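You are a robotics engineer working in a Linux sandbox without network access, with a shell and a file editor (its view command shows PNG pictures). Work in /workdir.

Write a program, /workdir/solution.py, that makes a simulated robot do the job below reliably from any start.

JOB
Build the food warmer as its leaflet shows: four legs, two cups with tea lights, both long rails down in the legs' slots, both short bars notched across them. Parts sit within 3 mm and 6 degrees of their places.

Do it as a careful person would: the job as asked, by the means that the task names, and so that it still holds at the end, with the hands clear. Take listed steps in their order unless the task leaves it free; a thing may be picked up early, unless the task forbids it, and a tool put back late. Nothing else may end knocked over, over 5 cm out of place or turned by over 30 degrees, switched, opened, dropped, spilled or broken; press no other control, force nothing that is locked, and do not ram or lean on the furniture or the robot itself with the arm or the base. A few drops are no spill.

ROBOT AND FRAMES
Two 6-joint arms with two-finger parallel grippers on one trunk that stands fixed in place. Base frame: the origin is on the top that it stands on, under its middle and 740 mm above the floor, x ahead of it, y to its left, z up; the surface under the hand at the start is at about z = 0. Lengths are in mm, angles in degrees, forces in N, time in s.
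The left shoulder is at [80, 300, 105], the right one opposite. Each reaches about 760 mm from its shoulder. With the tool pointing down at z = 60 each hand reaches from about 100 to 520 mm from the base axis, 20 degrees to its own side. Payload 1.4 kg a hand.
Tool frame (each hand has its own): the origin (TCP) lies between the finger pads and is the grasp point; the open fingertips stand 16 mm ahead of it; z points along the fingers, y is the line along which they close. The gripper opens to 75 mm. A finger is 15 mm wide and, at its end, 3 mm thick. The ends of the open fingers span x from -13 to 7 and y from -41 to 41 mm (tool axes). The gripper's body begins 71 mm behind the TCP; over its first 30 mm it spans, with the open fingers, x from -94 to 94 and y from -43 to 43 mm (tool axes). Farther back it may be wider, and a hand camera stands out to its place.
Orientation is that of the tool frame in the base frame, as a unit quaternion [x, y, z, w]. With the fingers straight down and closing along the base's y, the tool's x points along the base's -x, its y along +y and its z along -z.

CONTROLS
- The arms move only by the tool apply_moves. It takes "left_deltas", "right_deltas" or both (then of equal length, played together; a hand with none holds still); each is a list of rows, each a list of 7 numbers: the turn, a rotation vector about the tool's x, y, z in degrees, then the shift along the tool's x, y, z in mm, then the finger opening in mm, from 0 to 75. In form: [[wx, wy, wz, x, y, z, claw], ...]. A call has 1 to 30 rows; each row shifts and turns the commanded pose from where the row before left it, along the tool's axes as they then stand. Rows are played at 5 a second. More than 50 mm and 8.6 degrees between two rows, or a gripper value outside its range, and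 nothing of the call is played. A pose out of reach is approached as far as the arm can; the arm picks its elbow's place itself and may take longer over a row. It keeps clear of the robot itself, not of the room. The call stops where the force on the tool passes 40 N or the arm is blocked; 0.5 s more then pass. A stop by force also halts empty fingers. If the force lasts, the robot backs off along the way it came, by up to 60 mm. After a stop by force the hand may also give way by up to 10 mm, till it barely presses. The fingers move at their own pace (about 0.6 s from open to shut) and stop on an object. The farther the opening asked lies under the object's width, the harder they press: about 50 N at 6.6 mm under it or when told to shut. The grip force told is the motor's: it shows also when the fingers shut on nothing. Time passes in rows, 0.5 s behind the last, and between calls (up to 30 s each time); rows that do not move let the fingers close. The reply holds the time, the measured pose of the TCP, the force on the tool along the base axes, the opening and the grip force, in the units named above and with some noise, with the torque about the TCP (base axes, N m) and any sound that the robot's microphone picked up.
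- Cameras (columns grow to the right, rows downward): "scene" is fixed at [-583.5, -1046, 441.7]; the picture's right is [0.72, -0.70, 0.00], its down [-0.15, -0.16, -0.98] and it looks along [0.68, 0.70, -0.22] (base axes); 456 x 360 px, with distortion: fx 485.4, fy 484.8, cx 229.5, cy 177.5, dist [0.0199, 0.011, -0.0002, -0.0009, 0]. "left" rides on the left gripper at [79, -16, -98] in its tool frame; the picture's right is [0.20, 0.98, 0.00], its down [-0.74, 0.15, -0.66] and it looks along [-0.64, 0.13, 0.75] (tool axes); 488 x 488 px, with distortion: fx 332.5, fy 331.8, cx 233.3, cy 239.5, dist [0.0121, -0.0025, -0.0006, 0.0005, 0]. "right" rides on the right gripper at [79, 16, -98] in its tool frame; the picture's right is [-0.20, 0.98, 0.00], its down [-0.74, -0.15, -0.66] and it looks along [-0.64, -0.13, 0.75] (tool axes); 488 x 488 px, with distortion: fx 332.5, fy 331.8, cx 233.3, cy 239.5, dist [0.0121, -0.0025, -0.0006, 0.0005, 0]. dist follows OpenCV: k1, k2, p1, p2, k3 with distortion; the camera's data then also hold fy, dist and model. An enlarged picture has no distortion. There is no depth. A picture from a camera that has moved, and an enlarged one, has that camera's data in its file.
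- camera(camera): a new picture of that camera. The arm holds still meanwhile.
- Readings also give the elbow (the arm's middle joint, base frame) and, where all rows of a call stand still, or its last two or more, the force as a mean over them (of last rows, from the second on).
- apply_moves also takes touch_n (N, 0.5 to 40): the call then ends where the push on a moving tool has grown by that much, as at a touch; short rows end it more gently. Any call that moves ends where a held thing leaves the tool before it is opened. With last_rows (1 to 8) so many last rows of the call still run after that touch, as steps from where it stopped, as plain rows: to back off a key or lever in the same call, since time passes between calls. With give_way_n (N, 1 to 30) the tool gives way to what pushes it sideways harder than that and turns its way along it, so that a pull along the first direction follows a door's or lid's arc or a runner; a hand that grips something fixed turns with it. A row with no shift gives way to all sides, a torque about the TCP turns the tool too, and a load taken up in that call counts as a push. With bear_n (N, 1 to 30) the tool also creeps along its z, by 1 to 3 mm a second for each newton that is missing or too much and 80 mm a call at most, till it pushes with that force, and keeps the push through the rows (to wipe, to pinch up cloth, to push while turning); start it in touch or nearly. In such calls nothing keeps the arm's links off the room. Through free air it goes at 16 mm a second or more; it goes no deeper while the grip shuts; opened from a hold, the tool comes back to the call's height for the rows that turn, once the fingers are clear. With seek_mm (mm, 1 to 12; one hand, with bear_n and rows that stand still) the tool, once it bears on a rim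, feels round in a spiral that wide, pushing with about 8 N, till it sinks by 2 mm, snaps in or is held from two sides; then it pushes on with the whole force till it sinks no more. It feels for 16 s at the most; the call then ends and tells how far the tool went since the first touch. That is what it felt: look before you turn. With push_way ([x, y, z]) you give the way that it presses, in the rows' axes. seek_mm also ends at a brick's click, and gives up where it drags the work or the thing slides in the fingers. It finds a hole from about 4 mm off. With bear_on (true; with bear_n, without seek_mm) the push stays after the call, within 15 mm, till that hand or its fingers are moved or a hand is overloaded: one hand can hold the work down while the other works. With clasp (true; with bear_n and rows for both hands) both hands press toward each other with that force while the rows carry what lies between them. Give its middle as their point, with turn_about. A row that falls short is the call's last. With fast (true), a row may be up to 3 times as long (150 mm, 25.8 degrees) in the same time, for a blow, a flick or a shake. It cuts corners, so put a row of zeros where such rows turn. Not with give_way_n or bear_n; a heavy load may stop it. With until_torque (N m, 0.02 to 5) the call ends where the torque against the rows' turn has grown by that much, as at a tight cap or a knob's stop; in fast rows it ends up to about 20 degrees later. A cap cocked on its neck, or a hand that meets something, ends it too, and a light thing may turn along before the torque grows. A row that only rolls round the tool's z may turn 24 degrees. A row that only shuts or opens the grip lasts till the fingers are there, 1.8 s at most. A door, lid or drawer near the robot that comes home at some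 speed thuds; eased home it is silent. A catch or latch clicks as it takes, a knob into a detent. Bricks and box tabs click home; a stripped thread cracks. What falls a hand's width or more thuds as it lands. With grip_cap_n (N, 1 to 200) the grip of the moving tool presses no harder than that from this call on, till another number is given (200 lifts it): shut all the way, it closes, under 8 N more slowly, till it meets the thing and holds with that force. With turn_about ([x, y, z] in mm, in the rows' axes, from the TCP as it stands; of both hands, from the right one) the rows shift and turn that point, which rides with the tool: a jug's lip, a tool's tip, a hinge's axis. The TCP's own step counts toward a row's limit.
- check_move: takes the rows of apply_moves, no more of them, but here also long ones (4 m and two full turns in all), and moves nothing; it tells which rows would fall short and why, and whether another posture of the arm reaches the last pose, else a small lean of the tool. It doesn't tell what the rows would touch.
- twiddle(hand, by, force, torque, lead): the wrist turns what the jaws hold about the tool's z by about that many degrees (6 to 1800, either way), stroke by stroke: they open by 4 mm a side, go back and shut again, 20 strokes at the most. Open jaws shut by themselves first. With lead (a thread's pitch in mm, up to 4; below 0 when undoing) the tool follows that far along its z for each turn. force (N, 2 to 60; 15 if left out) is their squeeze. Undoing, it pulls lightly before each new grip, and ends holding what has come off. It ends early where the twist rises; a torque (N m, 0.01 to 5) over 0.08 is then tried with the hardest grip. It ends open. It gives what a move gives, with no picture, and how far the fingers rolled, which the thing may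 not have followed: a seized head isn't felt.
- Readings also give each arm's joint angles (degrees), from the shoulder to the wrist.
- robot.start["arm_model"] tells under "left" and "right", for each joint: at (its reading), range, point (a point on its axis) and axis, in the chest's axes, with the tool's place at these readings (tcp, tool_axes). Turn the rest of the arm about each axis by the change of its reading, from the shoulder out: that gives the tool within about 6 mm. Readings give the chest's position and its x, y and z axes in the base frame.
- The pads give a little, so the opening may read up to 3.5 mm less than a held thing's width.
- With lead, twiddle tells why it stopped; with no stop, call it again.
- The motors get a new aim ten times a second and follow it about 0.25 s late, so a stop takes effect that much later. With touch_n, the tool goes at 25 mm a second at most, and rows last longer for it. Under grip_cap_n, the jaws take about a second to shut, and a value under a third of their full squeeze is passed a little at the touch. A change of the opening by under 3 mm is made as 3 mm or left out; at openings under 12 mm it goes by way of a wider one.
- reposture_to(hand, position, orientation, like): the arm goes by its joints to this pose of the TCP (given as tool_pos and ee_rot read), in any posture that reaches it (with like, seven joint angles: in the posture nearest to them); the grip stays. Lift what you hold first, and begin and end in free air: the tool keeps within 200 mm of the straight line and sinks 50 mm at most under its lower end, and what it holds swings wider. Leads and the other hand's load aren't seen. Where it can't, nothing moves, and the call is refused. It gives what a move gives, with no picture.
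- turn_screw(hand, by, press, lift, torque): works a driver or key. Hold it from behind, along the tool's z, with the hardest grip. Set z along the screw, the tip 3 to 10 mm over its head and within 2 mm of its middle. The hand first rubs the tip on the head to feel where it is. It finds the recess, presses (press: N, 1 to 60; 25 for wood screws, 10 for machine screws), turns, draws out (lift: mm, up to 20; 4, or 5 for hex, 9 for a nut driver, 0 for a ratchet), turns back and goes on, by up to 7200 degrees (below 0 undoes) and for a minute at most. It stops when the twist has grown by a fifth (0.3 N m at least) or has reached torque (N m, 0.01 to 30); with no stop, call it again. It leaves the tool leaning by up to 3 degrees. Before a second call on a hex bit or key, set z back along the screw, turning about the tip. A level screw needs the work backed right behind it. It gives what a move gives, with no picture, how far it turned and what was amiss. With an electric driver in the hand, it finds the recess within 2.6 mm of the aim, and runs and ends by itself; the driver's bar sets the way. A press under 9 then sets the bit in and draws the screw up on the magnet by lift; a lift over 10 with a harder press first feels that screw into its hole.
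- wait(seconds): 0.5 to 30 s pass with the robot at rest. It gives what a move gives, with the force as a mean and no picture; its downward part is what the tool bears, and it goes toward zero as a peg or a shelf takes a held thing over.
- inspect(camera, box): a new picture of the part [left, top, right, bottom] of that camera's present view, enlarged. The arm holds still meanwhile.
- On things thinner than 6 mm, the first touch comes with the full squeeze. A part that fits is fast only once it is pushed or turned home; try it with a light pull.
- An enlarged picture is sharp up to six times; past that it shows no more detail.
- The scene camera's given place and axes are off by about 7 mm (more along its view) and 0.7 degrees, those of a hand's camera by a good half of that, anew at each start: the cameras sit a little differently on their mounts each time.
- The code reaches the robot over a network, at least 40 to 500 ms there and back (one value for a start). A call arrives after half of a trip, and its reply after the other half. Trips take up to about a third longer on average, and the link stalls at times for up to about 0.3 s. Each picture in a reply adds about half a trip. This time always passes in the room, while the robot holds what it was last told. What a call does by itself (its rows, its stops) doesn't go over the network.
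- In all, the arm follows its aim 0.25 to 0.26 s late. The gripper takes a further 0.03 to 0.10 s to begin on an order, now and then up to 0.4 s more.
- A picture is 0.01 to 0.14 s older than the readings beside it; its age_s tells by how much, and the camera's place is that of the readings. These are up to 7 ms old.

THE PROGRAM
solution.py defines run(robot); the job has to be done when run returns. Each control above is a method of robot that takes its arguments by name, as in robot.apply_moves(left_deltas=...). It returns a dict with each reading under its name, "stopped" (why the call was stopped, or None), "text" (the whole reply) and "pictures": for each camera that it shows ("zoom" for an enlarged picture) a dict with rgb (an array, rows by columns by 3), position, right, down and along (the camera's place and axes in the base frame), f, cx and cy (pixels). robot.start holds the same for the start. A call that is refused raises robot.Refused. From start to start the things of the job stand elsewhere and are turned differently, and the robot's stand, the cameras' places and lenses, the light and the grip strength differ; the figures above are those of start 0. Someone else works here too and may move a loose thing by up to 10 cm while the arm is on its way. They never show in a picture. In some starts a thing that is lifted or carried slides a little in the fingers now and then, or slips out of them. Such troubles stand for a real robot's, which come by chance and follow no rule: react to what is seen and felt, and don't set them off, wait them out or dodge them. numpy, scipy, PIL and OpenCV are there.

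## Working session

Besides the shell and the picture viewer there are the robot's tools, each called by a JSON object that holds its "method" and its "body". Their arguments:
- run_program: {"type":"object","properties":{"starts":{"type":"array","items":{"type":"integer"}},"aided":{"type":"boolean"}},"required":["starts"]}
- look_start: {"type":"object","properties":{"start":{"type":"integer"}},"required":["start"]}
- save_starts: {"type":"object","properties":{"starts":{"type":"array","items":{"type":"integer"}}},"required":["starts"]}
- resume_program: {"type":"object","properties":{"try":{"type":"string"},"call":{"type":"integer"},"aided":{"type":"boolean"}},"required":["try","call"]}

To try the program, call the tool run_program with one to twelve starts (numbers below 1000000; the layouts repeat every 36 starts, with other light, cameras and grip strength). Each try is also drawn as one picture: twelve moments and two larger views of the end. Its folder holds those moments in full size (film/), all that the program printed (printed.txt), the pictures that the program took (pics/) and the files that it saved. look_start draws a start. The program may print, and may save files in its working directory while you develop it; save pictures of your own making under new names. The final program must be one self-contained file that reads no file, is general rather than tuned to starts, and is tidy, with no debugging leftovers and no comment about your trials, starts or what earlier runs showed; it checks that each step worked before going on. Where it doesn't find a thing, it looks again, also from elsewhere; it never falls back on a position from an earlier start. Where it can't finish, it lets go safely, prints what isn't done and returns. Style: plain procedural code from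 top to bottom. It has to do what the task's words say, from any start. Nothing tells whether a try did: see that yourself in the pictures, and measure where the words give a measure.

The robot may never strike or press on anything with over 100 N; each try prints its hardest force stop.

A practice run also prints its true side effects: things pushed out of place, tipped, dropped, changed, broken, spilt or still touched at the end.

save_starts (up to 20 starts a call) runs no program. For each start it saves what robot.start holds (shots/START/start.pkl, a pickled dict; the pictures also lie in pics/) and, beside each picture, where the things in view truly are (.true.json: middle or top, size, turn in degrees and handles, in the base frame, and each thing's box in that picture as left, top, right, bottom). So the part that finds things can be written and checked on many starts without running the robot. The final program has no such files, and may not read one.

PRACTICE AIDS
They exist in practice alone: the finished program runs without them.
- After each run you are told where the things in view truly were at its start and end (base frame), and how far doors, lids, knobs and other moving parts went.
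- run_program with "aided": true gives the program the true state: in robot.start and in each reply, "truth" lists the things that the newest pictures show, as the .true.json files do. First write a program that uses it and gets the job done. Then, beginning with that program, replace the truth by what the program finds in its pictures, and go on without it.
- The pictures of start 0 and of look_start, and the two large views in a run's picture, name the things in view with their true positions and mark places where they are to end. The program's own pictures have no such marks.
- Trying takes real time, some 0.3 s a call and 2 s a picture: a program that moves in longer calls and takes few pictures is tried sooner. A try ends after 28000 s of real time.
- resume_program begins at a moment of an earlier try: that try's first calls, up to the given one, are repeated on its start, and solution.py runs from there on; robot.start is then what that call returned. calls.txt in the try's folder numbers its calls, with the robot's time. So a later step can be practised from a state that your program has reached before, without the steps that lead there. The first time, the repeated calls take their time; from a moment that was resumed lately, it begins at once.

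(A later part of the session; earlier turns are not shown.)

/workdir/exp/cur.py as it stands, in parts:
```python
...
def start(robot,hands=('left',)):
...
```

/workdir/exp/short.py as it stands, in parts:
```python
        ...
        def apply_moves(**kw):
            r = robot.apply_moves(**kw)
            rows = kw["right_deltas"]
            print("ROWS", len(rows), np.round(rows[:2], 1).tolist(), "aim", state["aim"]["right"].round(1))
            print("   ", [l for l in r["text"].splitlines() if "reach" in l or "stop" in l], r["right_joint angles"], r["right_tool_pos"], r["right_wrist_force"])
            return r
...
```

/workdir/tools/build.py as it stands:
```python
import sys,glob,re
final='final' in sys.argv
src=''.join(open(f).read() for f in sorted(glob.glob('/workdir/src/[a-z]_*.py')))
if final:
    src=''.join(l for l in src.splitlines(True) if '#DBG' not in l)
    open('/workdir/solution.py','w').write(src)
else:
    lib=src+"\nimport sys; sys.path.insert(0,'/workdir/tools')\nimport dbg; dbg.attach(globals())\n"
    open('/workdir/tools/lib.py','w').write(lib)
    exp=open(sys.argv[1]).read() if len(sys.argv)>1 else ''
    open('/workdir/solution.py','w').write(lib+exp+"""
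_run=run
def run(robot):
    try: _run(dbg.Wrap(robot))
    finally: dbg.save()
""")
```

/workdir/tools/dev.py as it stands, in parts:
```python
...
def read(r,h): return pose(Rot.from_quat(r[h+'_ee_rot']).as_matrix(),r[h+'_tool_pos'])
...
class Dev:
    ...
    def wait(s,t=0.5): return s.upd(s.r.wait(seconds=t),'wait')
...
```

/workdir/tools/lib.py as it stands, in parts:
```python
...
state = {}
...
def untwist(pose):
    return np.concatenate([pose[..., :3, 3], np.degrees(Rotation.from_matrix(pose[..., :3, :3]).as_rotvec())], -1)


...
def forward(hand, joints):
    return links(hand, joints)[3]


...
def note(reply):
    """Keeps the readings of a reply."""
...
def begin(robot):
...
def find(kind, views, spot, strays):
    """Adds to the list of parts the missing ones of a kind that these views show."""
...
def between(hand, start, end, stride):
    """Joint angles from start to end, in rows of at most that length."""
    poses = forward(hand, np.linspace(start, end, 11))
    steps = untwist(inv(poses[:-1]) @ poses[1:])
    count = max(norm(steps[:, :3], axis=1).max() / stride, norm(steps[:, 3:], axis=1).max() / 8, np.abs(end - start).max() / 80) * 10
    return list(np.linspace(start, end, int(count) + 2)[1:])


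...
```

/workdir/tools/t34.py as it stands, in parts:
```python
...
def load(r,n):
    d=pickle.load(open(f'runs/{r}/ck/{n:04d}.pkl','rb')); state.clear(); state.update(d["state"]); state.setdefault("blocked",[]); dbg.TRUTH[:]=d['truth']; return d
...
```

```bash
cd /workdir && cat runs/044_start208/printed.txt | cut -c1-700 | head -40; sed -n 95,173p src/a_geometry.py
```

```text
START time: 848.6
left_tool_pos: [316.6, 480.2, 415.5]
left_ee_rot: [0.864, -0.209, 0.408, -0.209]
left_wrist_force: [-0.5, -0.4, -0.4]
left_ft_torque: [0.02, 0.02, -0.02]
left_opening: 74.8
left_gripper_force: 0.1
left_joint angles: [-59.9, -12.0, 0.0, 71.9, 76.0, 53.9, 107.9]
left_elbow: [42.0, 269.9, 363.0]
right_tool_pos: [451.2, 48.3, 157.9]
right_ee_rot: [0.7, -0.661, -0.129, -0.237]
right_wrist_force: [5.0, 5.2, -0.3]
right_ft_torque: [0.57, -0.75, -0.06]
right_opening: 74.5
right_gripper_force: 0.1
right_joint angles: [39.7, 45.9, 0.0, 34.7, 73.1, 72.4, -49.5]
right_elbow: [221.2, -166.0, 288.9]
right hand out of reach, approached as far as the arm can: row 2 (row 2: joint 4 at its end (1 is at the shoulder); short by 23.0 mm and 6.0 degrees)
right joints allow a turn about the tool's z of: [0.0, -60.0]
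chest position: [-0.0, -0.1, 105.1]
chest axes: [[1.0, 0.0, 0.0], [0.0, 1.0, 0.0],  None
[39.7, 45.9, 0.0, 34.7, 73.1, 72.4, -49.5]
ROWS 30 [[-0.2, -0.7, 0.9, -1.8, 4.0, -13.8, 75.0], [1.6, -0.4, 7.6, 16.5, -10.6, -18.4, 75.0]] aim [-54.2  -9.4 -19.5  77.2  36.   98.7]
    ['right hand out of reach, approached as far as the arm can: row 1 (row 1: joint 4 at its end (1 is at the shoulder); short by 8.0 mm and 1.0 degrees)'] [39.6, 43.5, 0.0, 36.0, 77.5, 72.2, -49.6] [433.2, 33.7, 165.5] [5.1, 4.7, 1.5]
the right arm did not get through: it fell short
ROWS 6 [[-0.7, 0.6, 0.3, 2.4, 1.0, 3.8, 75.0], [0.6, -0.5, -0.3, -5.3, -0.9, -10.8, 75.0]] aim [ 39.6  36.7 -56.9  76.   17.8 -49.6]
    ['right hand out of reach, approached as far as the arm can: row 3 (row 3: joint 4 at its end (1 is at the shoulder); short by 24.0 mm and 2.0 degrees)'] [39.6, 43.2, 0.0, 37.8, 77.5, 72.2, -49.6] [429.7, 30.8, 158.8] [-0.2, 1.3, -2.5]
the right arm did not get through: it fell short
ROWS 30 [[1.3, -2.1, 0.2, -6.3, -1.8, -12.2, 75.0], [1.7, -0.6, 7.6, 15.8, -10.1, -17.5, 75.0]] aim [-54.2  -9.6 -19.3  74.7  36.   98.7]
    ['right hand out of reach, approached as far as the arm can: row 3 (row 3: joint 4 at its end (1 is at the shoulder); short by 18.0 mm and 5.0 degrees)'] [34.2, 39.5, 0.0, 37.0, 77.7, 71.0, -44.1] [450.4, -4.8, 193.3] [4.1, 3.3, 0.4]
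the right arm did not get through: it fell short
ROWS 30 [[1.0, -2.1, 0.2, -6.5, -1.1, -11.6, 75.0], [1.7, -0.6, 7.7, 14.2, -11.2, -17.3, 75.0]] aim [-60.6 -13.1 -17.1  74.6  37.2 107.5]
    ['right hand out of reach, approached as far as the arm can: row 4 (row 4: joint 4 at its end (1 is at the shoulder); short by 13.0 mm and 4.0 degrees)'] [25.5, 35.3, 0.0, 37.1, 78.2, 69.9, -31.3] [470.8, -64.4, 225.3] [3.4, 2.9, -0.5]
the right arm did not get through: it fell short
ROWS 29 [[0.5, -2.2, 0.2, -6.4, 0.6, -10.7, 75.0], [1.7, -0.8, 7.7, 10.0, -13.4, -16.9, 75.0]] aim [-60.6 -13.1 -17.1  74.6  37.2 107.5]
    ['right hand out of reach, approached as far as the arm can: row 6 (row 6: joint 4 at its end (1 is at the shoulder); short by 23.0 mm and 8.0 degrees)'] [11.5, 27.3, 0.0, 41.4, 80.1, 68.3, -10.6] [470.9, -161.1, 264.4] [5.6, 0.9, 2.8]
the right arm did not get through: it fell short
ROWS 25 [[-0.0, -3.5, -0.4, -10.8, 1.4, -8.3, 75.0], [1.4, -1.3, 7.6, 2.8, -13.7, -15.4, 75.0]] aim [-60.6 -13.1 -17.1  74.6  37.2 107.5]
    ['right hand out of reach, approached as far as the arm can: row 7 (row 7: joint 4 at its end (1 is at the shoulder); short by 11.0 mm and 4.0 degrees)'] [-7.2, 19.1, 0.0, 43.1, 82.2, 65.5, 17.4] [455.9, -268.2, 318.2] [5.2, -0.7, 4.2]
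the right arm did not get through: it fell short

def hull(corners):
    planes = np.unique(ConvexHull(corners).equations.round(4), axis=0)
    return np.array(corners, float), planes * [1, 1, 1, -1]


def rim(radius, z, count, centre=(0, 0)):
    angle = np.arange(count) * 2 * np.pi / count
    return np.c_[centre[0] + radius * np.cos(angle), centre[1] + radius * np.sin(angle), np.full(count, z)]


def drum(radius, low, high, centre=(0, 0), count=16):
    return hull(np.r_[rim(radius, low, count, centre), rim(radius, high, count, centre)])


def placed(solids, pose):
    moved = []
    for corners, planes in solids:
        normals = planes[:, :3] @ pose[:3, :3].T
        moved.append((at(pose, corners), np.c_[normals, planes[:, 3] + normals @ pose[:3, 3]]))
    return moved


def hidden(points, eye, solids, grow):
    """Which of the points lie behind a solid as seen from the eye."""
    result = np.zeros(len(points), bool)
    for _, planes in solids:
        rate = (points - eye) @ planes[:, :3].T
        rate[np.abs(rate) < 1e-9] = 1e-9
        cut = (planes[:, 3] + grow - planes[:, :3] @ eye) / rate
        result |= np.where(rate < 0, cut, 0).max(1) < np.where(rate > 0, cut, 1).min(1).clip(max=1)
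    return result


# ---------------------------------------------------------------- the arms

UPPER_ARM, FOREARM, FOREARM_ANGLE = 264, np.hypot(245, 60), np.arctan2(60, 245)
FLANGE_TO_TOOL = turn(1, 90) @ shift(44, 0, 166.3)
LOWEST, HIGHEST = np.array([-140, -87, -65, -87.5, -87.5, -117.5]), np.array([140, 117, 84, 87.5, 87.5, 117.5])
TOOL_DOWN = turn(1, 180)


def links(hand, joints):
    """The frames of elbow, wrist, hand root and tool at these joint angles."""
    q = np.moveaxis(joints, -1, 0)
    elbow = shift(60, 300 * SIDE[hand], 105) @ turn(2, q[0]) @ shift(20, 0, 0) @ turn(1, q[1]) @ shift(0, 0, UPPER_ARM)
    wrist = elbow @ turn(1, q[2]) @ shift(245, 0, 60)
    root = wrist @ turn(1, q[3]) @ shift(74, 0, 0)
    return elbow, wrist, root, root @ turn(2, q[4]) @ turn(0, q[5]) @ FLANGE_TO_TOOL


def forward(hand, joints):
    return links(hand, joints)[3]


def inverse(hand, pose):
    """The joint angles for a pose of the tool, or for each of many. A stretched elbow is past its limit."""
    flange = shift(-60, -300 * SIDE[hand], -105) @ pose @ inv(FLANGE_TO_TOOL)
    swing = np.arctan2(flange[..., 1, 3], flange[..., 0, 3])
    flange = turn(2, -np.degrees(swing)) @ flange
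    side = np.arcsin(np.clip(flange[..., 1, 0], -1, 1))
    pitch = np.arctan2(-flange[..., 2, 0], flange[..., 0, 0])
    roll = np.arctan2(-flange[..., 1, 2], flange[..., 1, 1])
    out, up = flange[..., 0, 3] - 20 - 74 * np.cos(pitch), flange[..., 2, 3] + 74 * np.sin(pitch)
    bend = np.arccos(np.clip((out ** 2 + up ** 2 - UPPER_ARM ** 2 - FOREARM ** 2) / (2 * UPPER_ARM * FOREARM), -1, 1))
    shoulder = np.arctan2(out, up) - np.arctan2(FOREARM * np.sin(bend), UPPER_ARM + FOREARM * np.cos(bend))
    elbow = bend + FOREARM_ANGLE - np.pi / 2
    return np.degrees(np.stack([swing, shoulder, elbow, pitch - shoulder - elbow, side, roll], -1))


def joint_room(joints):
    """How many degrees the nearest joint limit is away. The elbow's limit lies short of the stretch."""
    return np.minimum(joints - LOWEST, HIGHEST - joints).min(-1)


def limited(joints, margin=0):
    """Joint angles brought within their limits. An arm that would stretch too far draws its wrist straight back."""
    excess = (LOWEST[2] + margin - joints[..., 2:3]).clip(0)
    return (joints + excess * (0, -0.49, 1, -0.51, 0, 0)).clip(LOWEST + margin, HIGHEST - margin)
```

```bash
cd /workdir && cat src/d_arm.py
```

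```text
# ---------------------------------------------------------------- readings and calibration

BACKLASH = np.array([0.16, 0.03, 0.03, 0.07, 0.1, 0.1])
DRAG, SAG = np.array([0.5, 1.4, 1.1, 1.2, 1.05, 0.75]), np.array([0, -0.3, -0.25, 0, 0, 0])
LOAD_SAG = {kind: np.array([0, -1, -1, -1, 0, 0]) * sag for kind, sag in dict(cup=0, light=0, leg=0.45, rail=0.65, bar=0.45).items()}
ARM_DOUBT = [15, 8, 4, 0.5, 0.6, 0.01] + [0.6, 0.9, 0.9, 3, 2.5, 3] + [0.7] * 3 + [0.2] * 3


def track(hand, pose):
    """Keeps the joint angles for a reading of the tool's pose, and the play that their change has taken up."""
    joints = inverse(hand, pose)
    play_left = state["play"][hand] - joints + state["joints"].get(hand, joints)
    state["joints"][hand], state["play"][hand] = joints, play_left.clip(-BACKLASH, BACKLASH)


def angles(hand):
    """The joint readings, corrected for the play that has been taken up."""
    return state["joints"][hand] + state["play"][hand]


def note(reply):
    """Keeps the readings of a reply."""
    for hand in SIDE:
        pose = shift(*reply[hand + "_tool_pos"])
        pose[:3, :3] = Rotation.from_quat(reply[hand + "_ee_rot"]).as_matrix()
        track(hand, pose)
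        state["opening"][hand] = reply[hand + "_opening"]
    dbg.noted(reply)  #DBG
    return reply


def camera_pose(picture):
    pose = shift(*picture["position"])
    pose[:3, :3] = Rotation.from_matrix(np.c_[picture["right"], picture["down"], picture["along"]]).as_matrix()
    return pose


def arm_errors(hand, errors=None):
    """How an arm's foot, joints and tool lie off their readings, out of the vector of all that is calibrated."""
    errors = state["errors"] if errors is None else errors
    foot, offsets, tool = np.split(errors[:18] if hand == "left" else errors[18:36], 3)
    origin = shift(60, 300 * SIDE[hand], 0)
    return origin @ twist(foot) @ inv(origin), offsets, twist(tool)


def true_pose(hand, joints=None, errors=None):
    """Where the tool truly is at these readings, or now."""
    foot, offsets, tool = arm_errors(hand, errors)
    return foot @ forward(hand, (angles(hand) if joints is None else joints) + offsets) @ tool


def readings_for(hand, pose):
    """What the joints read when the tool truly is at this pose."""
    foot, offsets, tool = arm_errors(hand)
    return inverse(hand, inv(foot) @ pose @ inv(tool)) - offsets


def base_pose(errors=None):
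    x, y, yaw = (state["errors"] if errors is None else errors)[36:]
    return shift(x, y, 0) @ turn(2, yaw)


def begin(robot):
    state.clear()
    state.update(robot=robot, random=np.random.default_rng(0), parts=[], fixtures=[], racks=[], held={}, last_seen={},
                 given_up=[], tried=[], blocked=[], adrift={}, joints={}, opening={}, table_ends=(640, 800),
                 errors=np.r_[np.zeros(36), 380, 0, 0])
    for name, value in dict(play=np.zeros(6), sag=SAG, drag=DRAG, claw=75.0).items():
        state[name] = dict.fromkeys(SIDE, value)
    note(robot.start)
    mounts = {hand: inv(true_pose(hand)) @ camera_pose(robot.start["pictures"][hand]) for hand in SIDE}
    # The wrists may be some degrees off their readings, but the fingertips start within a few mm of theirs.
    doubts = np.diag(np.square(ARM_DOUBT * 2 + [0] * 3))
    slopes = np.hstack([[(true_pose(hand, errors=0.01 * row) - true_pose(hand))[:3, 3] / 0.01 for row in np.eye(39)] for hand in SIDE]).T
    doubts -= doubts @ slopes.T @ inv(slopes @ doubts @ slopes.T + 2.5 ** 2 * np.eye(6)) @ slopes @ doubts
    state.update(aim=dict(state["joints"]), mount=dict(mounts), given_mount=mounts, doubts=doubts)


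def photo(hand):
    return make_view(state["robot"].camera(camera=hand)["pictures"][hand], hand)


def close_up(view, points, margin=12):
    """An enlarged picture of the part of a view that holds these points."""
    size = view["rgb"].shape[0]
    uv = pixels(view, np.asarray(points, float)).clip(0, size)
    half = np.clip(np.ptp(uv, axis=0).max() / 2 + margin, size / 10, size / 2 - 1)
    middle = ((uv.min(0) + uv.max(0)) / 2).clip(half + 0.5, size - half - 0.5)
    reply = state["robot"].inspect(camera=view["hand"], box=np.r_[middle - half, middle + half].round(1).tolist())
    return make_view(reply["pictures"]["zoom"], view["hand"])


def calibrate_mount(hand, views):
    """Finds where a hand's camera sits from how it sees the fingers against the brightest backgrounds."""
    views = sorted(views, key=lambda view: -np.percentile(view["rgb"][150:300], 35))[:5]
    tool, mount = views[0]["tool"], state["mount"][hand]
    views = [dict(view, pose=tool @ mount, gripper=[]) for view in views]
    seen, _, share = fit(views, finger_shape(views[0]["opening"]), [tool], doubt((3.5, 3.5, 3.5, 0.3, 0.3, 0.3), mount))
    if share > 0.4:
        state["mount"][hand] = inv(seen) @ tool @ mount


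def base_sighting(view, errors):
    return inv(true_pose(view["hand"], view["joints"], errors) @ state["mount"][view["hand"]]) @ base_pose(errors)


def sighting_model(view, errors):
    """Where the base should be in the camera's frame, and how that changes with each calibrated number."""
    expected = base_sighting(view, errors)
    changed = np.array([base_sighting(view, errors + 0.01 * row) for row in np.eye(39)])
    return expected, untwist(inv(expected) @ changed).T / 0.01


def play_doubt(view, pose):
    """What the play in the joints leaves open about a thing at this pose."""
    return doubt((0.6, 0.6, 0.6, 0.2, 0.2, 0.2), inv(pose) @ view["tool"])


def base_doubt(view):
    slopes = sighting_model(view, state["errors"])[1]
    return slopes @ state["doubts"] @ slopes.T + play_doubt(view, base_pose())


def learn_from_base(view, seen, covariance):
    """One step of an iterated Kalman filter for the arm's errors and the base's place."""
    measured, noise = inv(view["pose"]) @ seen, 4 * covariance + play_doubt(view, seen)
    before = errors = state["errors"]
    for _ in range(3):
        expected, slopes = sighting_model(view, errors)
        gain = state["doubts"] @ slopes.T @ inv(slopes @ state["doubts"] @ slopes.T + noise)
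        errors = before + gain @ (untwist(inv(expected) @ measured) + slopes @ (errors - before))
    state.update(errors=errors, doubts=state["doubts"] - gain @ slopes @ state["doubts"])
```

```bash
cd /workdir && ls shots | head -3; python - <<'E'
import pickle,glob
s=pickle.load(open(sorted(glob.glob('shots/*/start.pkl'))[0],'rb'))
m=s['arm_model']['right']
print(m if not isinstance(m,dict) else {k:v for k,v in m.items()})
E
tail -5 runs/044_start208/printed.txt | cut -c1-500; ls runs/041_start208 runs/042_start208
```

```text
0
1
10
{'at': [0.53, 25.56, 0.0, 73.87, 81.09, 88.98, 1.04], 'range': [[-148.0, 173.0], [-88.0, 118.0], [0.0, 0.0], [2.0, 175.0], [-88.0, 88.0], [2.0, 178.0], [-118.0, 118.0]], 'point': [[60.0, -300.0, -40.9], [80.0, -299.8, 0.0], [80.0, -299.8, 0.0], [193.9, -298.7, 238.2], [445.4, -296.4, 257.2], [484.2, -296.1, 182.9], [444.4, -295.8, 147.9]], 'axis': [[0.0, 0.0, 1.0], [-0.0092, 1.0, 0.0], [0.0, 0.0, 0.0], [-0.0092, 1.0, 0.0], [-0.0092, 1.0, 0.0], [-0.9999, -0.0092, 0.0091], [-0.0093, 0.0177, -0.9998]], 'slides': [False, False, False, False, False, False, False], 'tcp': [399.2, -293.1, 17.4], 'tool_axes': [[-0.9999, 0.0089, 0.0094], [0.009, 0.9998, 0.0176], [-0.0093, 0.0177, -0.9998]]}
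ROWS 25 [[-0.0, -3.5, -0.4, -10.8, 1.4, -8.3, 75.0], [1.4, -1.3, 7.6, 2.8, -13.7, -15.4, 75.0]] aim [-60.6 -13.1 -17.1  74.6  37.2 107.5]
    ['right hand out of reach, approached as far as the arm can: row 7 (row 7: joint 4 at its end (1 is at the shoulder); short by 11.0 mm and 4.0 degrees)'] [-7.2, 19.1, 0.0, 43.1, 82.2, 65.5, 17.4] [455.9, -268.2, 318.2] [5.2, -0.7, 4.2]
the right arm did not get through: it fell short
ROWS 19 [[-2.1, -4.6, -1.4, -15.4, 7.9, -6.1, 75.0], [0.9, -1.8, 7.7, -5.0, -11.3, -14.3, 75.0]] aim [-60.6 -13.1 -17.1  74.6  37.2 107.5]
    [] [-63.0, -8.9, 0.0, 62.6, 88.8, 55.2, 101.9] [295.2, -473.9, 417.0] [0.9, -2.3, 3.9]
runs/041_start208:
calls.txt
film
film.png
pics
printed.txt
solution.py

runs/042_start208:
calls.txt
ck
dbg.txt
film
film.png
fits
log.pkl
pics
printed.txt
solution.py
surveyed.pkl
```

```bash
cd /workdir && grep -c "fell short" runs/*/printed.txt | grep -v ":0" ; cat > exp/stretch.py <<'E'

def run(robot):
    begin(robot)
    hand = "right"
    def go(j):
        pose = forward(hand, np.array(j, float))
        r = note(robot.reposture_to(hand=hand, position=pose[:3, 3].tolist(), orientation=Rotation.from_matrix(pose[:3, :3]).as_quat().tolist()))
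        print("AT", j, "->", state["joints"][hand].round(1))
    def rows_of(path, stride=40):
        aims = [np.array(path[0], float)]
        for j in path[1:]:
            aims += between(hand, aims[-1], np.array(j, float), stride)
        poses = forward(hand, np.array(aims))
        return [[*s[3:], *s[:3], 75.0] for s in untwist(inv(poses[:-1]) @ poses[1:]).tolist()]
    def say(r):
        return [l[l.find("row"):][:110] for l in r["text"].splitlines() if "reach" in l or "short" in l]
    for elbow in (-50, -55, -60, -63, -65, -68):
        j0 = [39.7, 45.9 - 0.49 * (elbow + 55.3) - 3, elbow, 73.1 - 0.51 * (elbow + 55.3), 17.6, -49.5]
        go(j0)
        j1 = list(np.array(j0) + (0, -9, 0, 3, 0, 0))
        for stride in (40, 15):
            rows = rows_of([j0, j1], stride)
            print("  check", stride, len(rows), say(robot.check_move(right_deltas=rows)))
        r = note(robot.apply_moves(right_deltas=rows_of([j0, j1])))
        print("  moved", say(r), np.round(j1, 1), state["joints"][hand].round(1))
        rows = rows_of([j1, [0, 10, -35, 75, 25, 10]])
        r = note(robot.apply_moves(right_deltas=rows))
        print("  moved", say(r), state["joints"][hand].round(1))
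E
python tools/build.py exp/stretch.py
```

```text
runs/021_start7/printed.txt:2
runs/022_start10/printed.txt:9
runs/024_start1/printed.txt:2
runs/024_start11/printed.txt:5
runs/024_start13/printed.txt:7
runs/024_start15/printed.txt:3
runs/024_start2/printed.txt:2
runs/024_start4/printed.txt:6
runs/024_start8/printed.txt:6
runs/026_start15/printed.txt:1
runs/026_start20/printed.txt:3
runs/026_start22/printed.txt:1
runs/026_start4/printed.txt:1
runs/027_start28/printed.txt:12
runs/027_start32/printed.txt:1
runs/028_start28/printed.txt:14
runs/028_start32/printed.txt:1
runs/034_start28/printed.txt:2
runs/039_start123/printed.txt:1
runs/040_start140/printed.txt:1
runs/041_start208/printed.txt:8
runs/044_start208/printed.txt:6
```

{"method": "run_program", "body": {"starts": [208], "aided": true}}

```text
start 208: the program ran to its end; ended at 32 s after 30 calls; force stops 0; side effects: none; picture: runs/045_start208/film.png
truly, at the start (base frame, mm): cast iron warmer base middle [368.0, 42.0, 18.0], turned -91.0 degrees; slotted brass leg middle [448.0, 293.0, 52.0], turned -93.0 degrees; slotted brass leg middle [512.0, 289.0, 52.0], turned -3.0 degrees; slotted brass leg middle [445.0, 229.0, 52.0], turned -3.0 degrees; slotted brass leg middle [508.0, 225.0, 52.0], turned -93.0 degrees; long steel rail middle [357.0, -256.0, 20.0], turned -86.0 degrees; short copper bar middle [277.0, -261.0, 20.0], turned -86.0 degrees; tea light middle [119.0, 24.0, 12.0], turned 150.0 degrees; long steel rail middle [416.0, -275.0, 20.0], turned -104.0 degrees; short copper bar middle [131.0, -272.0, 12.0], turned 92.0 degrees; red candle cup middle [521.0, 89.0, 10.0], turned 62.0 degrees; tea light middle [207.0, -91.0, 12.0], turned -7.0 degrees; leg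 rack middle [478.0, 259.0, 14.0], turned -93.0 degrees; bar rack middle [337.0, -257.0, 9.0], turned -86.0 degrees; warmer leaflet middle [583.0, -315.0, 133.0], turned -90.0 degrees; white nozzle middle [311.0, -486.0, 28.0], turned -90.0 degrees
truly, at the end (base frame, mm): cast iron warmer base middle [368.0, 42.0, 18.0], turned -91.0 degrees; slotted brass leg middle [448.0, 293.0, 52.0], turned -93.0 degrees; slotted brass leg middle [512.0, 289.0, 52.0], turned -3.0 degrees; slotted brass leg middle [445.0, 229.0, 52.0], turned -3.0 degrees; slotted brass leg middle [508.0, 225.0, 52.0], turned -93.0 degrees; long steel rail middle [357.0, -256.0, 20.0], turned -86.0 degrees; short copper bar middle [277.0, -261.0, 20.0], turned -86.0 degrees; tea light middle [119.0, 24.0, 12.0], turned 150.0 degrees; long steel rail middle [416.0, -275.0, 20.0], turned -104.0 degrees; short copper bar middle [131.0, -272.0, 12.0], turned 92.0 degrees; red candle cup middle [521.0, 89.0, 10.0], turned 62.0 degrees; tea light middle [207.0, -91.0, 12.0], turned -7.0 degrees; leg rack middle [478.0, 259.0, 14.0], turned -93.0 degrees; warmer leaflet middle [583.0, -315.0, 133.0], turned -90.0 degrees; bar rack middle [337.0, -257.0, 9.0], turned -86.0 degrees; square post middle [435.0, -545.0, 104.0], turned -90.0 degrees
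truly, parts that move: brown pizza box lid flap turns from 90 (shut) to 0 (open) degrees: 0 at the start, 0 to 0 on the way, 0 at the end
AT [39.7, 40.303, -50, 70.39699999999999, 17.6, -49.5] -> [ 40.9  39.  -48.1  69.9  16.3 -45.9]
  check 40 2 ['row is in reach']
  check 15 6 ['row is in reach']
  moved [] [ 39.7  31.3 -50.   73.4  17.6 -49.5] [ 39.7  32.1 -49.9  71.9  16.6 -48.8]
  moved [] [  0.5  11.2 -35.1  75.8  23.4   8. ]
AT [39.7, 42.753, -55, 72.947, 17.6, -49.5] -> [ 41.   42.4 -53.9  71.8  19.7 -45.5]
  check 40 2 ['row is in reach']
  check 15 6 ['row is in reach']
  moved [] [ 39.7  33.8 -55.   75.9  17.6 -49.5] [ 39.7  33.9 -54.3  74.3  18.6 -48.8]
  moved [] [  0.2  11.2 -35.9  76.5  23.8   8. ]
AT [39.7, 45.203, -60, 75.497, 17.6, -49.5] -> [ 41.   43.9 -56.8  72.9  19.6 -45.5]
  check 40 2 ['row is in reach']
  check 15 6 ['row is in reach']
  moved [] [ 39.7  36.2 -60.   78.5  17.6 -49.5] [ 39.9  39.8 -63.   75.   18.2 -48.4]
  moved [] [  0.3  10.9 -35.2  76.   23.9   8.8]
AT [39.7, 46.673, -63, 77.027, 17.6, -49.5] -> [ 41.2  45.7 -60.9  74.7  19.4 -45.4]
  check 40 2 ['row is in reach']
  check 15 6 ['row is in reach']
  moved [] [ 39.7  37.7 -63.   80.   17.6 -49.5] [ 39.8  39.2 -62.4  74.5  18.5 -48.5]
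  moved [] [  0.4  11.1 -36.   76.2  23.5   8.2]
AT [39.7, 47.653, -65, 78.047, 17.6, -49.5] -> [ 40.9  47.9 -65.4  77.   19.9 -45.5]
  check 40 2 ['row is in reach']
  check 15 6 ['row is in reach']
  moved [] [ 39.7  38.7 -65.   81.   17.6 -49.5] [ 39.7  39.4 -64.4  73.5  18.7 -48.6]
  moved [] [  0.3  11.8 -36.9  77.1  23.7   8.5]
AT [39.7, 49.123, -68, 79.577, 17.6, -49.5] -> [ 41.1  48.4 -66.5  77.7  19.6 -45.6]
  check 40 2 ['row is in reach']
  check 15 6 ['row is in reach']
  moved [] [ 39.7  40.1 -68.   82.6  17.6 -49.5] [ 39.8  48.6 -76.2  77.5  18.3 -48.5]
  moved [] [  2.9   6.3 -16.4  54.4  25.7  14.4]
```

```bash
cd /workdir && python - <<'E'
s=open('exp/stretch.py').read()
s=s[:s.index("    for elbow in")]+'''
    def mv(j0, j1, stride=40):
        r = note(robot.apply_moves(right_deltas=rows_of([j0, j1], stride)))
        a = state["joints"][hand].round(1)
        r2 = note(robot.wait(seconds=1.5))
        print("  aim", np.round(j1, 1), "off", (a - j1).round(1), "later", (state["joints"][hand] - j1).round(1), say(r), r2["right_wrist_force"])
        return j1
    for elbow, side, roll, stride in ((-30, 17.6, -49.5, 40), (-55, 17.6, -49.5, 40), (-65, 17.6, -49.5, 40), (-65, 17.6, -49.5, 10), (-65, 0, 0, 40)):
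        j = np.array([20, 38 - 0.49 * (elbow + 55.3) - 3, elbow, 70, side, roll])
        go(j)
        j = mv(j, j + 0.01)
        for k in range(3):
            j = mv(j, j + (0, -7, 0, 5, 0, 0), stride)
'''
open('exp/stretch.py','w').write(s)
E
python tools/build.py exp/stretch.py
```

```text
(no output)
```

{"method": "run_program", "body": {"starts": [208], "aided": true}}

```text
start 208: the program ran to its end; ended at 67 s after 45 calls; force stops 0; side effects: none; picture: runs/046_start208/film.png
truly, at the start (base frame, mm): cast iron warmer base middle [368.0, 42.0, 18.0], turned -91.0 degrees; slotted brass leg middle [448.0, 293.0, 52.0], turned -93.0 degrees; slotted brass leg middle [512.0, 289.0, 52.0], turned -3.0 degrees; slotted brass leg middle [445.0, 229.0, 52.0], turned -3.0 degrees; slotted brass leg middle [508.0, 225.0, 52.0], turned -93.0 degrees; long steel rail middle [357.0, -256.0, 20.0], turned -86.0 degrees; short copper bar middle [277.0, -261.0, 20.0], turned -86.0 degrees; tea light middle [119.0, 24.0, 12.0], turned 150.0 degrees; long steel rail middle [416.0, -275.0, 20.0], turned -104.0 degrees; short copper bar middle [131.0, -272.0, 12.0], turned 92.0 degrees; red candle cup middle [521.0, 89.0, 10.0], turned 62.0 degrees; tea light middle [207.0, -91.0, 12.0], turned -7.0 degrees; leg rack middle [478.0, 259.0, 14.0], turned -93.0 degrees; bar rack middle [337.0, -257.0, 9.0], turned -86.0 degrees; warmer leaflet middle [583.0, -315.0, 133.0], turned -90.0 degrees; white nozzle middle [311.0, -486.0, 28.0], turned -90.0 degrees
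truly, at the end (base frame, mm): cast iron warmer base middle [368.0, 42.0, 18.0], turned -91.0 degrees; slotted brass leg middle [448.0, 293.0, 52.0], turned -93.0 degrees; slotted brass leg middle [512.0, 289.0, 52.0], turned -3.0 degrees; slotted brass leg middle [445.0, 229.0, 52.0], turned -3.0 degrees; slotted brass leg middle [508.0, 225.0, 52.0], turned -93.0 degrees; long steel rail middle [357.0, -256.0, 20.0], turned -86.0 degrees; short copper bar middle [277.0, -261.0, 20.0], turned -86.0 degrees; tea light middle [119.0, 24.0, 12.0], turned 150.0 degrees; long steel rail middle [416.0, -275.0, 20.0], turned -104.0 degrees; short copper bar middle [131.0, -272.0, 12.0], turned 92.0 degrees; red candle cup middle [521.0, 89.0, 10.0], turned 62.0 degrees; tea light middle [207.0, -91.0, 12.0], turned -7.0 degrees; leg rack middle [478.0, 259.0, 14.0], turned -93.0 degrees; warmer leaflet middle [583.0, -315.0, 133.0], turned -90.0 degrees; bar rack middle [337.0, -257.0, 9.0], turned -86.0 degrees; brown pizza box lid flap middle [435.0, 699.0, 2.0], turned to 0.0 degrees (shut 90.0, open 0.0)
truly, parts that move: brown pizza box lid flap turns from 90 (shut) to 0 (open) degrees: 0 at the start, 0 to 0 on the way, 0 at the end
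0.4  16.7 -48.8]
  aim [ 20.   34.9 -55.   70.   17.6 -49.5] off [ 0.1 -0.8  0.8 -0.8 -0.9  0.6] later [ 0.1 -0.8  0.4 -0.7 -0.9  0.6] [] [-5.7, -1.2, -4.8]
  aim [ 20.   27.9 -55.   75.   17.6 -49.5] off [ 0.2  0.3  0.6 -2.  -1.   0.7] later [ 0.2 -0.2  1.7 -2.2 -1.   0.7] [] [2.5, -0.3, 2.0]
  aim [ 20.   20.9 -55.   80.   17.6 -49.5] off [ 0.2  1.1 -0.2 -1.5 -1.   0.6] later [ 0.1  1.  -0.1 -0.7 -1.   0.5] [] [-0.2, -0.5, -1.1]
  aim [ 20.   13.9 -55.   85.   17.6 -49.5] off [ 0.1  2.1 -1.9 -3.6 -1.   0.6] later [-0.   2.2 -2.  -3.5 -0.9  0.5] [] [1.8, 0.9, 0.1]
AT [ 20.    39.75 -65.    70.    17.6  -49.5 ] -> [ 20.1  39.3 -61.4  70.8  16.5 -48.8]
  aim [ 20.   39.8 -65.   70.   17.6 -49.5] off [ 0.1 -3.   3.7 -3.1 -1.   0.7] later [ 0.1 -2.   2.4 -2.  -1.   0.6] [] [-6.7, -1.6, -7.2]
  aim [ 20.   32.8 -65.   75.   17.6 -49.5] off [-0.1  1.6 -0.1 -2.2 -0.9  0.6] later [-0.   1.2 -0.1 -2.5 -1.   0.6] [] [1.6, 1.1, 0.6]
  aim [ 20.   25.8 -65.   80.   17.6 -49.5] off [ 0.1  0.4 -1.5 -4.6 -1.1  0.6] later [ 0.   0.3 -1.6 -4.7 -1.   0.6] [] [-0.3, 0.0, -0.8]
  aim [ 20.   18.8 -65.   85.   17.6 -49.5] off [-0.   1.2 -2.6 -5.9 -1.   0.5] later [ 0.1  1.1  0.3 -5.6 -0.9  0.6] [] [3.4, 1.9, 2.6]
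AT [ 20.    39.75 -65.    70.    17.6  -49.5 ] -> [ 20.   40.5 -63.3  70.6  16.8 -48.9]
  aim [ 20.   39.8 -65.   70.   17.6 -49.5] off [ 0.1 -1.2  0.1 -1.  -0.9  0.6] later [ 0.1 -0.6  4.6 -0.1 -0.7  0.5] [] [-22.7, -7.0, -19.6]
  aim [ 20.   32.8 -65.   75.   17.6 -49.5] off [ 0.1  1.4  0.1 -1.  -0.9  0.6] later [ 0.1  1.4  0.3 -1.1 -0.9  0.6] [] [5.5, 2.0, 1.8]
  aim [ 20.   25.8 -65.   80.   17.6 -49.5] off [-0.   1.1 -0.8 -2.9 -0.8  0.5] later [ 0.1  0.4  0.7 -3.2 -0.9  0.6] [] [3.4, 1.7, 2.4]
  aim [ 20.   18.8 -65.   85.   17.6 -49.5] off [ 0.1  1.9 -1.9 -5.3 -0.9  0.5] later [ 0.1  1.4 -0.9 -5.9 -1.   0.6] [] [3.8, 1.1, 2.9]
AT [ 20.    39.75 -65.    70.     0.     0.  ] -> [ 20.   39.5 -63.6  71.2   2.5  -4.3]
  aim [ 20.   39.8 -65.   70.    0.    0. ] off [-0.  -1.3  1.4 -1.4  1.3 -0.8] later [ 0.1 -1.3  3.3 -1.2  1.1 -0.8] [] [-11.1, -4.4, -9.4]
  aim [ 20.   32.8 -65.   75.    0.    0. ] off [ 0.2  4.   2.7 -3.3  0.9 -0.7] later [ 0.1  5.5 -0.9 -1.5  1.  -0.8] [] [-15.3, -6.1, -19.9]
  aim [ 20.   25.8 -65.   80.    0.    0. ] off [ 0.1  1.4 -3.  -4.1  0.9 -0.8] later [ 0.1  1.2 -3.2 -4.4  0.9 -0.7] [] [0.8, -0.2, 0.8]
  aim [ 20.   18.8 -65.   85.    0.    0. ] off [-0.1 -1.1  3.  -6.8  0.9 -0.7] later [-0.2 -0.1  2.9 -4.   1.  -0.7] [] [3.2, 1.9, 4.5]
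```

```bash
cd /workdir && cat src/g_plan.py
```

```text
# ---------------------------------------------------------------- planning

# The leaflet's order, with each part's place on the base.
PLACES = ([("cup", shift(x, 0, 13)) for x in (40, -40)] + [("light", shift(x, 0, 18)) for x in (40, -40)]
          + [("leg", shift(x, y, 13)) for x, y in np.multiply(CORNERS, (90, 56))]
          + [("rail", shift(0, y, 82.5)) for y in (56, -56)] + [("bar", shift(x, 0, 82.5) @ turn(2, 90)) for x in (42, -42)])
PLACES_OF = {kind: [place for place, (other, _) in enumerate(PLACES) if other == kind] for kind, _ in PLACES}
# How far above its place a part meets each rim that it has to pass, and at what height it is let go.
GATES = dict(cup=(6.1,), light=(15,), leg=(22,), rail=(14, 4), bar=(24, 11.6))
LET_GO = dict(cup=0, light=3, leg=0, rail=0, bar=0)
# The points of a part at which another kind of part carries it.
BEARINGS = {("light", "cup"): [(0, 0, 0)], ("rail", "leg"): [(90, 0, 8), (-90, 0, 8)], ("bar", "rail"): [(56, 0, 12), (-56, 0, 12)]}
PAD, SPARE, SPOTS = np.array([-2, 0, 9]), 20, (-62, -24, -12, 0, 12, 24, 62)
SYMMETRY = {kind: turn(2, np.arange(0, 360, 15)) if SIZE[kind][3] else HALF_TURN for kind in GATES}
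LANDMARKS = [(x, y, z) for x in (-90, -40, 0, 40, 90) for y in (-56, 0, 56) for z in (13, 35) if z < 20 or abs(x * y) > 5000]
TRUNK = [block(np.eye(4), 0, 0, 60, 48), block(turn(1, -14), 0, 0, 700, 30)]
TRUNK += [block(shift(60, 300 * side, z), *size) for side in (1, -1) for z, *size in ((0, 36, 100, 20), (55, 0, 0, 105, 55))]


def grasp(frame, tilt):
    """The tool's pose with its pads at a frame, closing along the frame's y and tilted about it from straight down."""
    return frame @ turn(1, -tilt) @ TOOL_DOWN @ shift(*-PAD)


def tip_grasp(frame, tilt):
    """The same, but with the lowest corner of the fingertips level with the frame."""
    tool = grasp(np.eye(4), tilt)
    return frame @ shift(0, 0, -at(tool, [(7, 0, 16), (-13, 0, 16), (-35, 0, -12)])[:, 2].min()) @ tool


def upright_grasps(kind):
    """The ways to hold a part from above: the tool's pose in its frame, and what speaks against it."""
    found = []
    if kind in ("cup", "light"):
        for tilt in range(-21, 50, 7):
            found.append((tip_grasp(shift(0, 0, 8 if kind == "cup" else 14), tilt), abs(tilt - 12) / 30))
    if kind == "leg":
        for z, yaw, tilt in itertools.product((56, 68), (0, 90), range(-20, 70, 8)):
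            found.append((grasp(shift(0, 0, z) @ turn(2, yaw), tilt), abs(tilt - 14) / 30 + (z > 60) + max(tilt - 35, 0) / 6))
    if kind in ("rail", "bar"):
        for x, tilt in itertools.product(SPOTS, range(-35, 60, 7)):
            end_unseen = tilt < (SIZE[kind][0] + x - 50) / 2
            found.append((tip_grasp(shift(x, 0, 14), tilt), abs(tilt - 20) / 30 + abs(x + 18) / 30 + 2 * (abs(x) > 30) + 2 * end_unseen))
    return [np.array(column) for column in zip(*found)]


GRASPS = {kind: upright_grasps(kind) for kind in GATES}


def extent(kind, direction):
    """How thick a part is along a direction of its own frame."""
    half_x, half_y, height, radius = SIZE[kind]
    return np.abs(direction) @ (2 * half_x, 2 * half_y, height) + 2 * radius * norm(direction[:2])


def makeshift_grasps(kind, pose, square=True):
    """The ways to pick up a part that has fallen over: square to its faces, or with level fingers however it leans."""
    up, is_round = pose[2, :3], SIZE[kind][3] > 0
    upturned = is_round and up[2] < -0.7
    along = np.eye(3)[0 if upturned or kind in ("rail", "bar") else 2]
    up = unit(up - along * (up @ along))
    if upturned or (square and not is_round):
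        up = np.sign(up) * np.eye(3)[np.abs(up).argmax()]
    level = shift(0, 0, SIZE[kind][2] / 2)
    level[:3, :3] = np.c_[along, np.cross(up, along), up]
    depth = min(extent(kind, up) / 2, 8)
    spots = [0] if is_round else [x for x in SPOTS if abs(x) < extent(kind, along) / 2 - 9]
    found = [(tip_grasp(level @ spin @ shift(x, 0, -share * depth), tilt), abs(tilt - 7) / 30 + abs(x) / 25 + 4 * (1 - share))
             for spin, x, share, tilt in itertools.product(SYMMETRY[kind] if upturned else HALF_TURN, spots, (1, 0.3), range(-49, 50, 7))]
    return [np.array(column) for column in zip(*found)]


def rested(kind, pose):
    """A measured pose with two likely errors taken out: a small roll about the part's length, and a part sunk into the table."""
    axis, centre = 2 if kind == "leg" else 0, shift(0, 0, SIZE[kind][2] / 2)
    if not SIZE[kind][3] and abs(pose[2, axis]) < 0.75:
        roll = (np.degrees(np.arctan2(pose[2, (axis + 2) % 3], pose[2, (axis + 1) % 3])) + 45) % 90 - 45
        pose = pose @ centre @ turn(axis, roll * (abs(roll) < 10)) @ inv(centre)
    return shift(0, 0, max(-lowest(kind, pose), 0)) @ pose


def spare_for(pose):
    """How much wider than a part the fingers open. There may be little room around one that lies or is near the robot."""
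    return SPARE if tilt_of(pose) < 40 and min(distance(pose[:3, 3], other) for other in TRUNK) > 50 else 12


def trunk(hand):
    """The robot's own body, as an arm's readings have it."""
    return [(frame @ inv(arm_errors(hand)[0]), half, radius) for frame, half, radius in TRUNK]


def wall():
    """The wall behind the table, with its window sill."""
    x = state["table_ends"][0] - 5
    return [block(shift(x + 50, 0, 0), 50, 900, 900), block(shift(x, 0, 95), 52, 900, 38)]


def obstacles(hand, apart_from=None):
    """All that an arm has to keep clear of."""
    base, other = base_pose(), OTHER[hand]
    resting = angles(other) if other in state["held"] else parked(other)
    blocks = trunk(hand) + wall()
    blocks += [block(shift(*point - (0, 0, 45)), 0, 0, 90, 55) for point in arm_balls(other, resting)[0]]
    blocks += [block(true_pose(other, resting) @ shift(0, 0, -170), 95, 55, 186), part_block("base", base)]
    blocks += [block(base @ shift(x, y, 0), 14, 14, 35) for x, y in np.multiply(CORNERS, (90, 56))]
    blocks += [part_block(part["kind"], pose_of(part)) for part in state["parts"]
               if part is not apart_from and part is not state["held"].get(hand)]
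    return blocks + state["racks"] + state["fixtures"]


def loose(kind):
    return [part for part in of_kind(kind) if "place" not in part]


def pose_of(part):
    for hand, held in state["held"].items():
        if part is held:
            return true_pose(hand) @ part["in_hand"]
    return base_pose() @ part["on_base"] if "place" in part else part["pose"]


def posture_costs(hand, tools, lift, slack=0):
    """The joint angles for poses of the tool, and what speaks against them: joints near their ends (also after a lift),
    a long reach, and likeness to what has been tried in vain."""
    joints = readings_for(hand, tools)
    room = np.minimum(joint_room(joints), joint_room(readings_for(hand, lift @ tools))) + slack
    costs = np.where(room > 1, (5 / room.clip(1)) ** 2 + (joints[:, 4] / 50) ** 2 + (joints[:, 5] / 110) ** 2, np.inf)
    reach = norm(tools[:, :2, 3] - (60, 300 * SIDE[hand]), axis=1)
    costs += (-35 - joints[:, 2]).clip(0) / 6 + ((reach - 520).clip(0) / 18) ** 2
    costs += sum(8 / (1 + (norm(tools[:, :3, 3] - point, axis=1) / 20) ** 2) for point in state["blocked"])
    return joints, costs + sum(3 / (1 + (norm(joints - tried, axis=1) / 20) ** 2) for arm, tried in state["tried"] if arm == hand)


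def trunk_costs(hand, joints, opening):
    """What speaks against postures that bring a hand near the robot's own body, from which the robot keeps a wide berth."""
    balls = hand_balls(hand, opening)
    return (45 - clearance(hand, joints, np.c_[balls[:, :3], balls[:, 3].clip(max=10)], trunk(hand))[0]).clip(0) / 3


def reach_costs(hand, poses, grasps, opening, blocks, slack=0):
    """What speaks against each grasp of a part, and which of these poses of it suits that grasp best."""
    joints, costs = posture_costs(hand, (poses[:, None] @ grasps).reshape(-1, 4, 4), shift(0, 0, 30), slack)
    good = costs < np.inf
    if good.any():
        gaps, lows = clearance(hand, joints[good], hand_balls(hand, opening), blocks)
        body = lows[:, :BODY_BALLS].min(1)
        gaps = np.minimum(gaps, np.minimum(body - 6, lows.min(1) + 5)) + 1.5 * slack
        costs[good] += np.where(gaps > 2, 20 / gaps.clip(1) + (40 - body).clip(0) / 8, np.inf)
        costs[good] += trunk_costs(hand, joints[good], opening)
    costs = costs.reshape(len(poses), -1)
    return costs.min(0), poses[costs.argmin(0)]


def seat_of(place):
    """A place's pose on the base, moved along with the parts that carry it."""
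    kind, seat = PLACES[place]
    spots, moves = [], []
    for part in on_warmer():
        nominal = PLACES[part["place"]][1]
        for spot in at(seat, BEARINGS.get((kind, part["kind"]), np.zeros((0, 3)))):
            if distance(spot, part_block(part["kind"], nominal)) < 5:
                spots.append(spot)
                moves.append(at(part["on_base"] @ inv(nominal), spot) - spot)
    if not spots:
        return seat
    moves = np.array(moves) @ seat[:3, :3]
    spread = at(inv(seat), spots)[:, 0]
    return seat @ shift(*moves.mean(0)[:2], 0) @ turn(2, np.degrees(spread @ moves[:, 1] / (spread @ spread + 1)))


def landmarks_seen(hand, tools):
    """How many landmarks of the base a hand's camera has in its picture at each of these poses of the tool."""
    local = at(inv(tools @ state["mount"][hand]) @ base_pose(), LANDMARKS)
    return (np.abs(local[..., :2]).max(-1) < 0.68 * local[..., 2]).sum(-1)


def place_costs(hand, part, place, grasps, slack=0):
    kind = part["kind"]
    poses = shift(0, 0, 1.6 * LET_GO[kind]) @ base_pose() @ seat_of(place) @ SYMMETRY[kind]
    costs, poses = reach_costs(hand, poses, grasps, extent(kind, grasps[0, :3, 1]) + 10, obstacles(hand, part), slack)
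    costs += 10 / (1 + landmarks_seen(hand, shift(0, 0, GATES[kind][0] + 10) @ poses @ grasps))
    return np.where(np.abs(grasps[:, 2, 1]) < 0.3, costs, np.inf), shift(0, 0, -1.6 * LET_GO[kind]) @ poses


def ball_gaps(first, first_sizes, second, second_sizes):
    """How near two sets of balls come to each other, for each of many positions."""
    return (norm(first[..., None, :] - second[..., None, :, :], axis=-1) - first_sizes[:, None] - second_sizes).min((-1, -2))


def hand_over_plan(giver, part, in_hand, wishes):
    """The cost of passing a part to the other hand in the air, the giver's joint angles and the taker's grasp.
    The wishes tell what speaks against each upright grasp for the taker."""
    kind, taker, random = part["kind"], OTHER[giver], state["random"]
    grasps = (SYMMETRY[kind][:, None] @ GRASPS[kind][0]).reshape(-1, 4, 4)
    own, other = hand_balls(giver, extent(kind, in_hand[1, :3]) + 6), hand_balls(taker, extent(kind, grasps[0, :3, 1]) + SPARE)
    gaps = np.min([ball_gaps(at(in_hand @ shift(0, 0, up) @ grasps, other[:, :3]), other[:, 3], own[:, :3], own[:, 3])
                   for up in (0, 25)], 0)
    costs = np.where(gaps > 3, np.tile(wishes, len(SYMMETRY[kind])) + 30 / gaps.clip(1), np.inf)
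    chosen = np.argsort(costs)[:40]
    poses = shift(*random.uniform((200, -90, 150), (430, 90, 320), (2000, 3)).T)
    poses[:, :3, :3] = Rotation.from_quat(random.normal(size=(2000, 4))).as_matrix()
    poses = poses[poses[:, 2, 2] > -0.2]
    giving, giver_costs = posture_costs(giver, poses @ inv(in_hand), np.eye(4))
    poses, giving, giver_costs = (values[giver_costs < 8] for values in (poses, giving, giver_costs))
    lifts = np.repeat(shift(*60 * poses[:, :3, 2].T), len(chosen), 0)
    taking, totals = posture_costs(taker, (poses[:, None] @ grasps[chosen]).reshape(-1, 4, 4), lifts)
    totals += (giver_costs[:, None] + costs[chosen]).ravel()
    fixed = [part_block(thing["kind"], pose_of(thing)) for thing in state["parts"] if thing is not part] + state["fixtures"]
    for index in np.argsort(totals)[:min(60, (totals < np.inf).sum())]:
        arms = [(giver, giving[index // len(chosen)], own), (taker, taking[index], other)]
        links_apart = ball_gaps(*arm_balls(*arms[0][:2]), *arm_balls(*arms[1][:2]))
        clear = [clearance(hand, joints[None], balls, fixed) for hand, joints, balls in arms]
        if links_apart > 60 and all(gaps[0] > 30 and lows.min() > 70 for gaps, lows in clear):
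            return totals[index], arms[0][1], grasps[chosen[index % len(chosen)]]
    return np.inf, None, None


def taker_wishes(hand, part, places):
    grasps, drawbacks = GRASPS[part["kind"]]
    return drawbacks + np.min([place_costs(hand, part, place, grasps)[0] for place in places], 0).clip(max=30)


def cost_of(plan):
    return plan[0]


def next_up(kind):
    """The loose parts of a kind that may be taken next, each with either hand. Those that lie on the base go first."""
    in_the_way = [part for part in loose(kind) if off_base(middle(kind, part["pose"])) < 5]
    return itertools.product(in_the_way or loose(kind), SIDE)


def pick_costs(hand, part, square=True):
    """What speaks against each way to pick up a part, the pose of the part that goes with it, and the grasp."""
    kind, pose = part["kind"], part["pose"]
    upright = square and tilt_of(pose) < (60 if SIZE[kind][3] else 40)
    grasps, drawbacks = GRASPS[kind] if upright else makeshift_grasps(kind, pose, square)
    poses = pose @ SYMMETRY[kind] if upright else pose[None]
    slants = np.abs(poses[:, 2, 1])
    costs, poses = reach_costs(hand, poses[slants < slants.min() + 0.15], grasps,
                               extent(kind, grasps[0, :3, 1]) + spare_for(pose), obstacles(hand, part), slack=0 if square else 3)
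    return costs + drawbacks, poses, grasps


def choose_job(places):
    """The part, hand, pose of the part and grasp that suit the most awkward of these places best, and that place.
    Where no hand can well bring a part there by itself, the job may be to pass it to the other hand."""
    kind = PLACES[places[0]][0]
    jobs, detours = {place: [] for place in places}, []
    for part, hand in next_up(kind):
        part["pose"] = rested(kind, part["pose"])
        costs, poses, grasps = pick_costs(hand, part)
        detours += [(costs[i], part, hand, poses[i], grasps[i]) for i in np.argsort(costs)[:40]]
        for place in places:
            total = costs + place_costs(hand, part, place, grasps)[0]
            best = total.argmin()
            jobs[place] += [(total[best], part, hand, poses[best], grasps[best], place)] * int(total[best] < np.inf)
    job, planned = max((min(found, key=cost_of) for found in jobs.values() if found), key=cost_of, default=(np.inf,)), 0
    dbg.say("jobs", kind, [(min(f, key=cost_of)[2], p, round(min(f, key=cost_of)[0], 1)) for p, f in jobs.items() if f])  #DBG
    for cost, part, hand, pose, tool in sorted(detours, key=cost_of):
        if cost + 13 < job[0] and planned < 12:
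            cost += 6 + hand_over_plan(hand, part, inv(tool), taker_wishes(OTHER[hand], part, places))[0]
            job, planned = min(job, (cost, part, hand, pose, tool, OTHER[hand]), key=cost_of), planned + (cost < np.inf)
    if len(job) > 1 and job[5] in SIDE: dbg.say("detours", kind, [(job[2], round(job[0], 1))])  #DBG
    return job[1:]


def clearing_job(kind):
    """A job that only moves a part into the open, held anyhow."""
    jobs = []
    for part, hand in next_up(kind):
        costs, poses, grasps = pick_costs(hand, part, square=False)
        jobs += [(costs[i], part, hand, poses[i], grasps[i], None) for i in np.flatnonzero(costs < np.inf)]
    dbg.say("clearing", kind, len(jobs))  #DBG
    return min(jobs, key=cost_of, default=(np.inf,))[1:]
```

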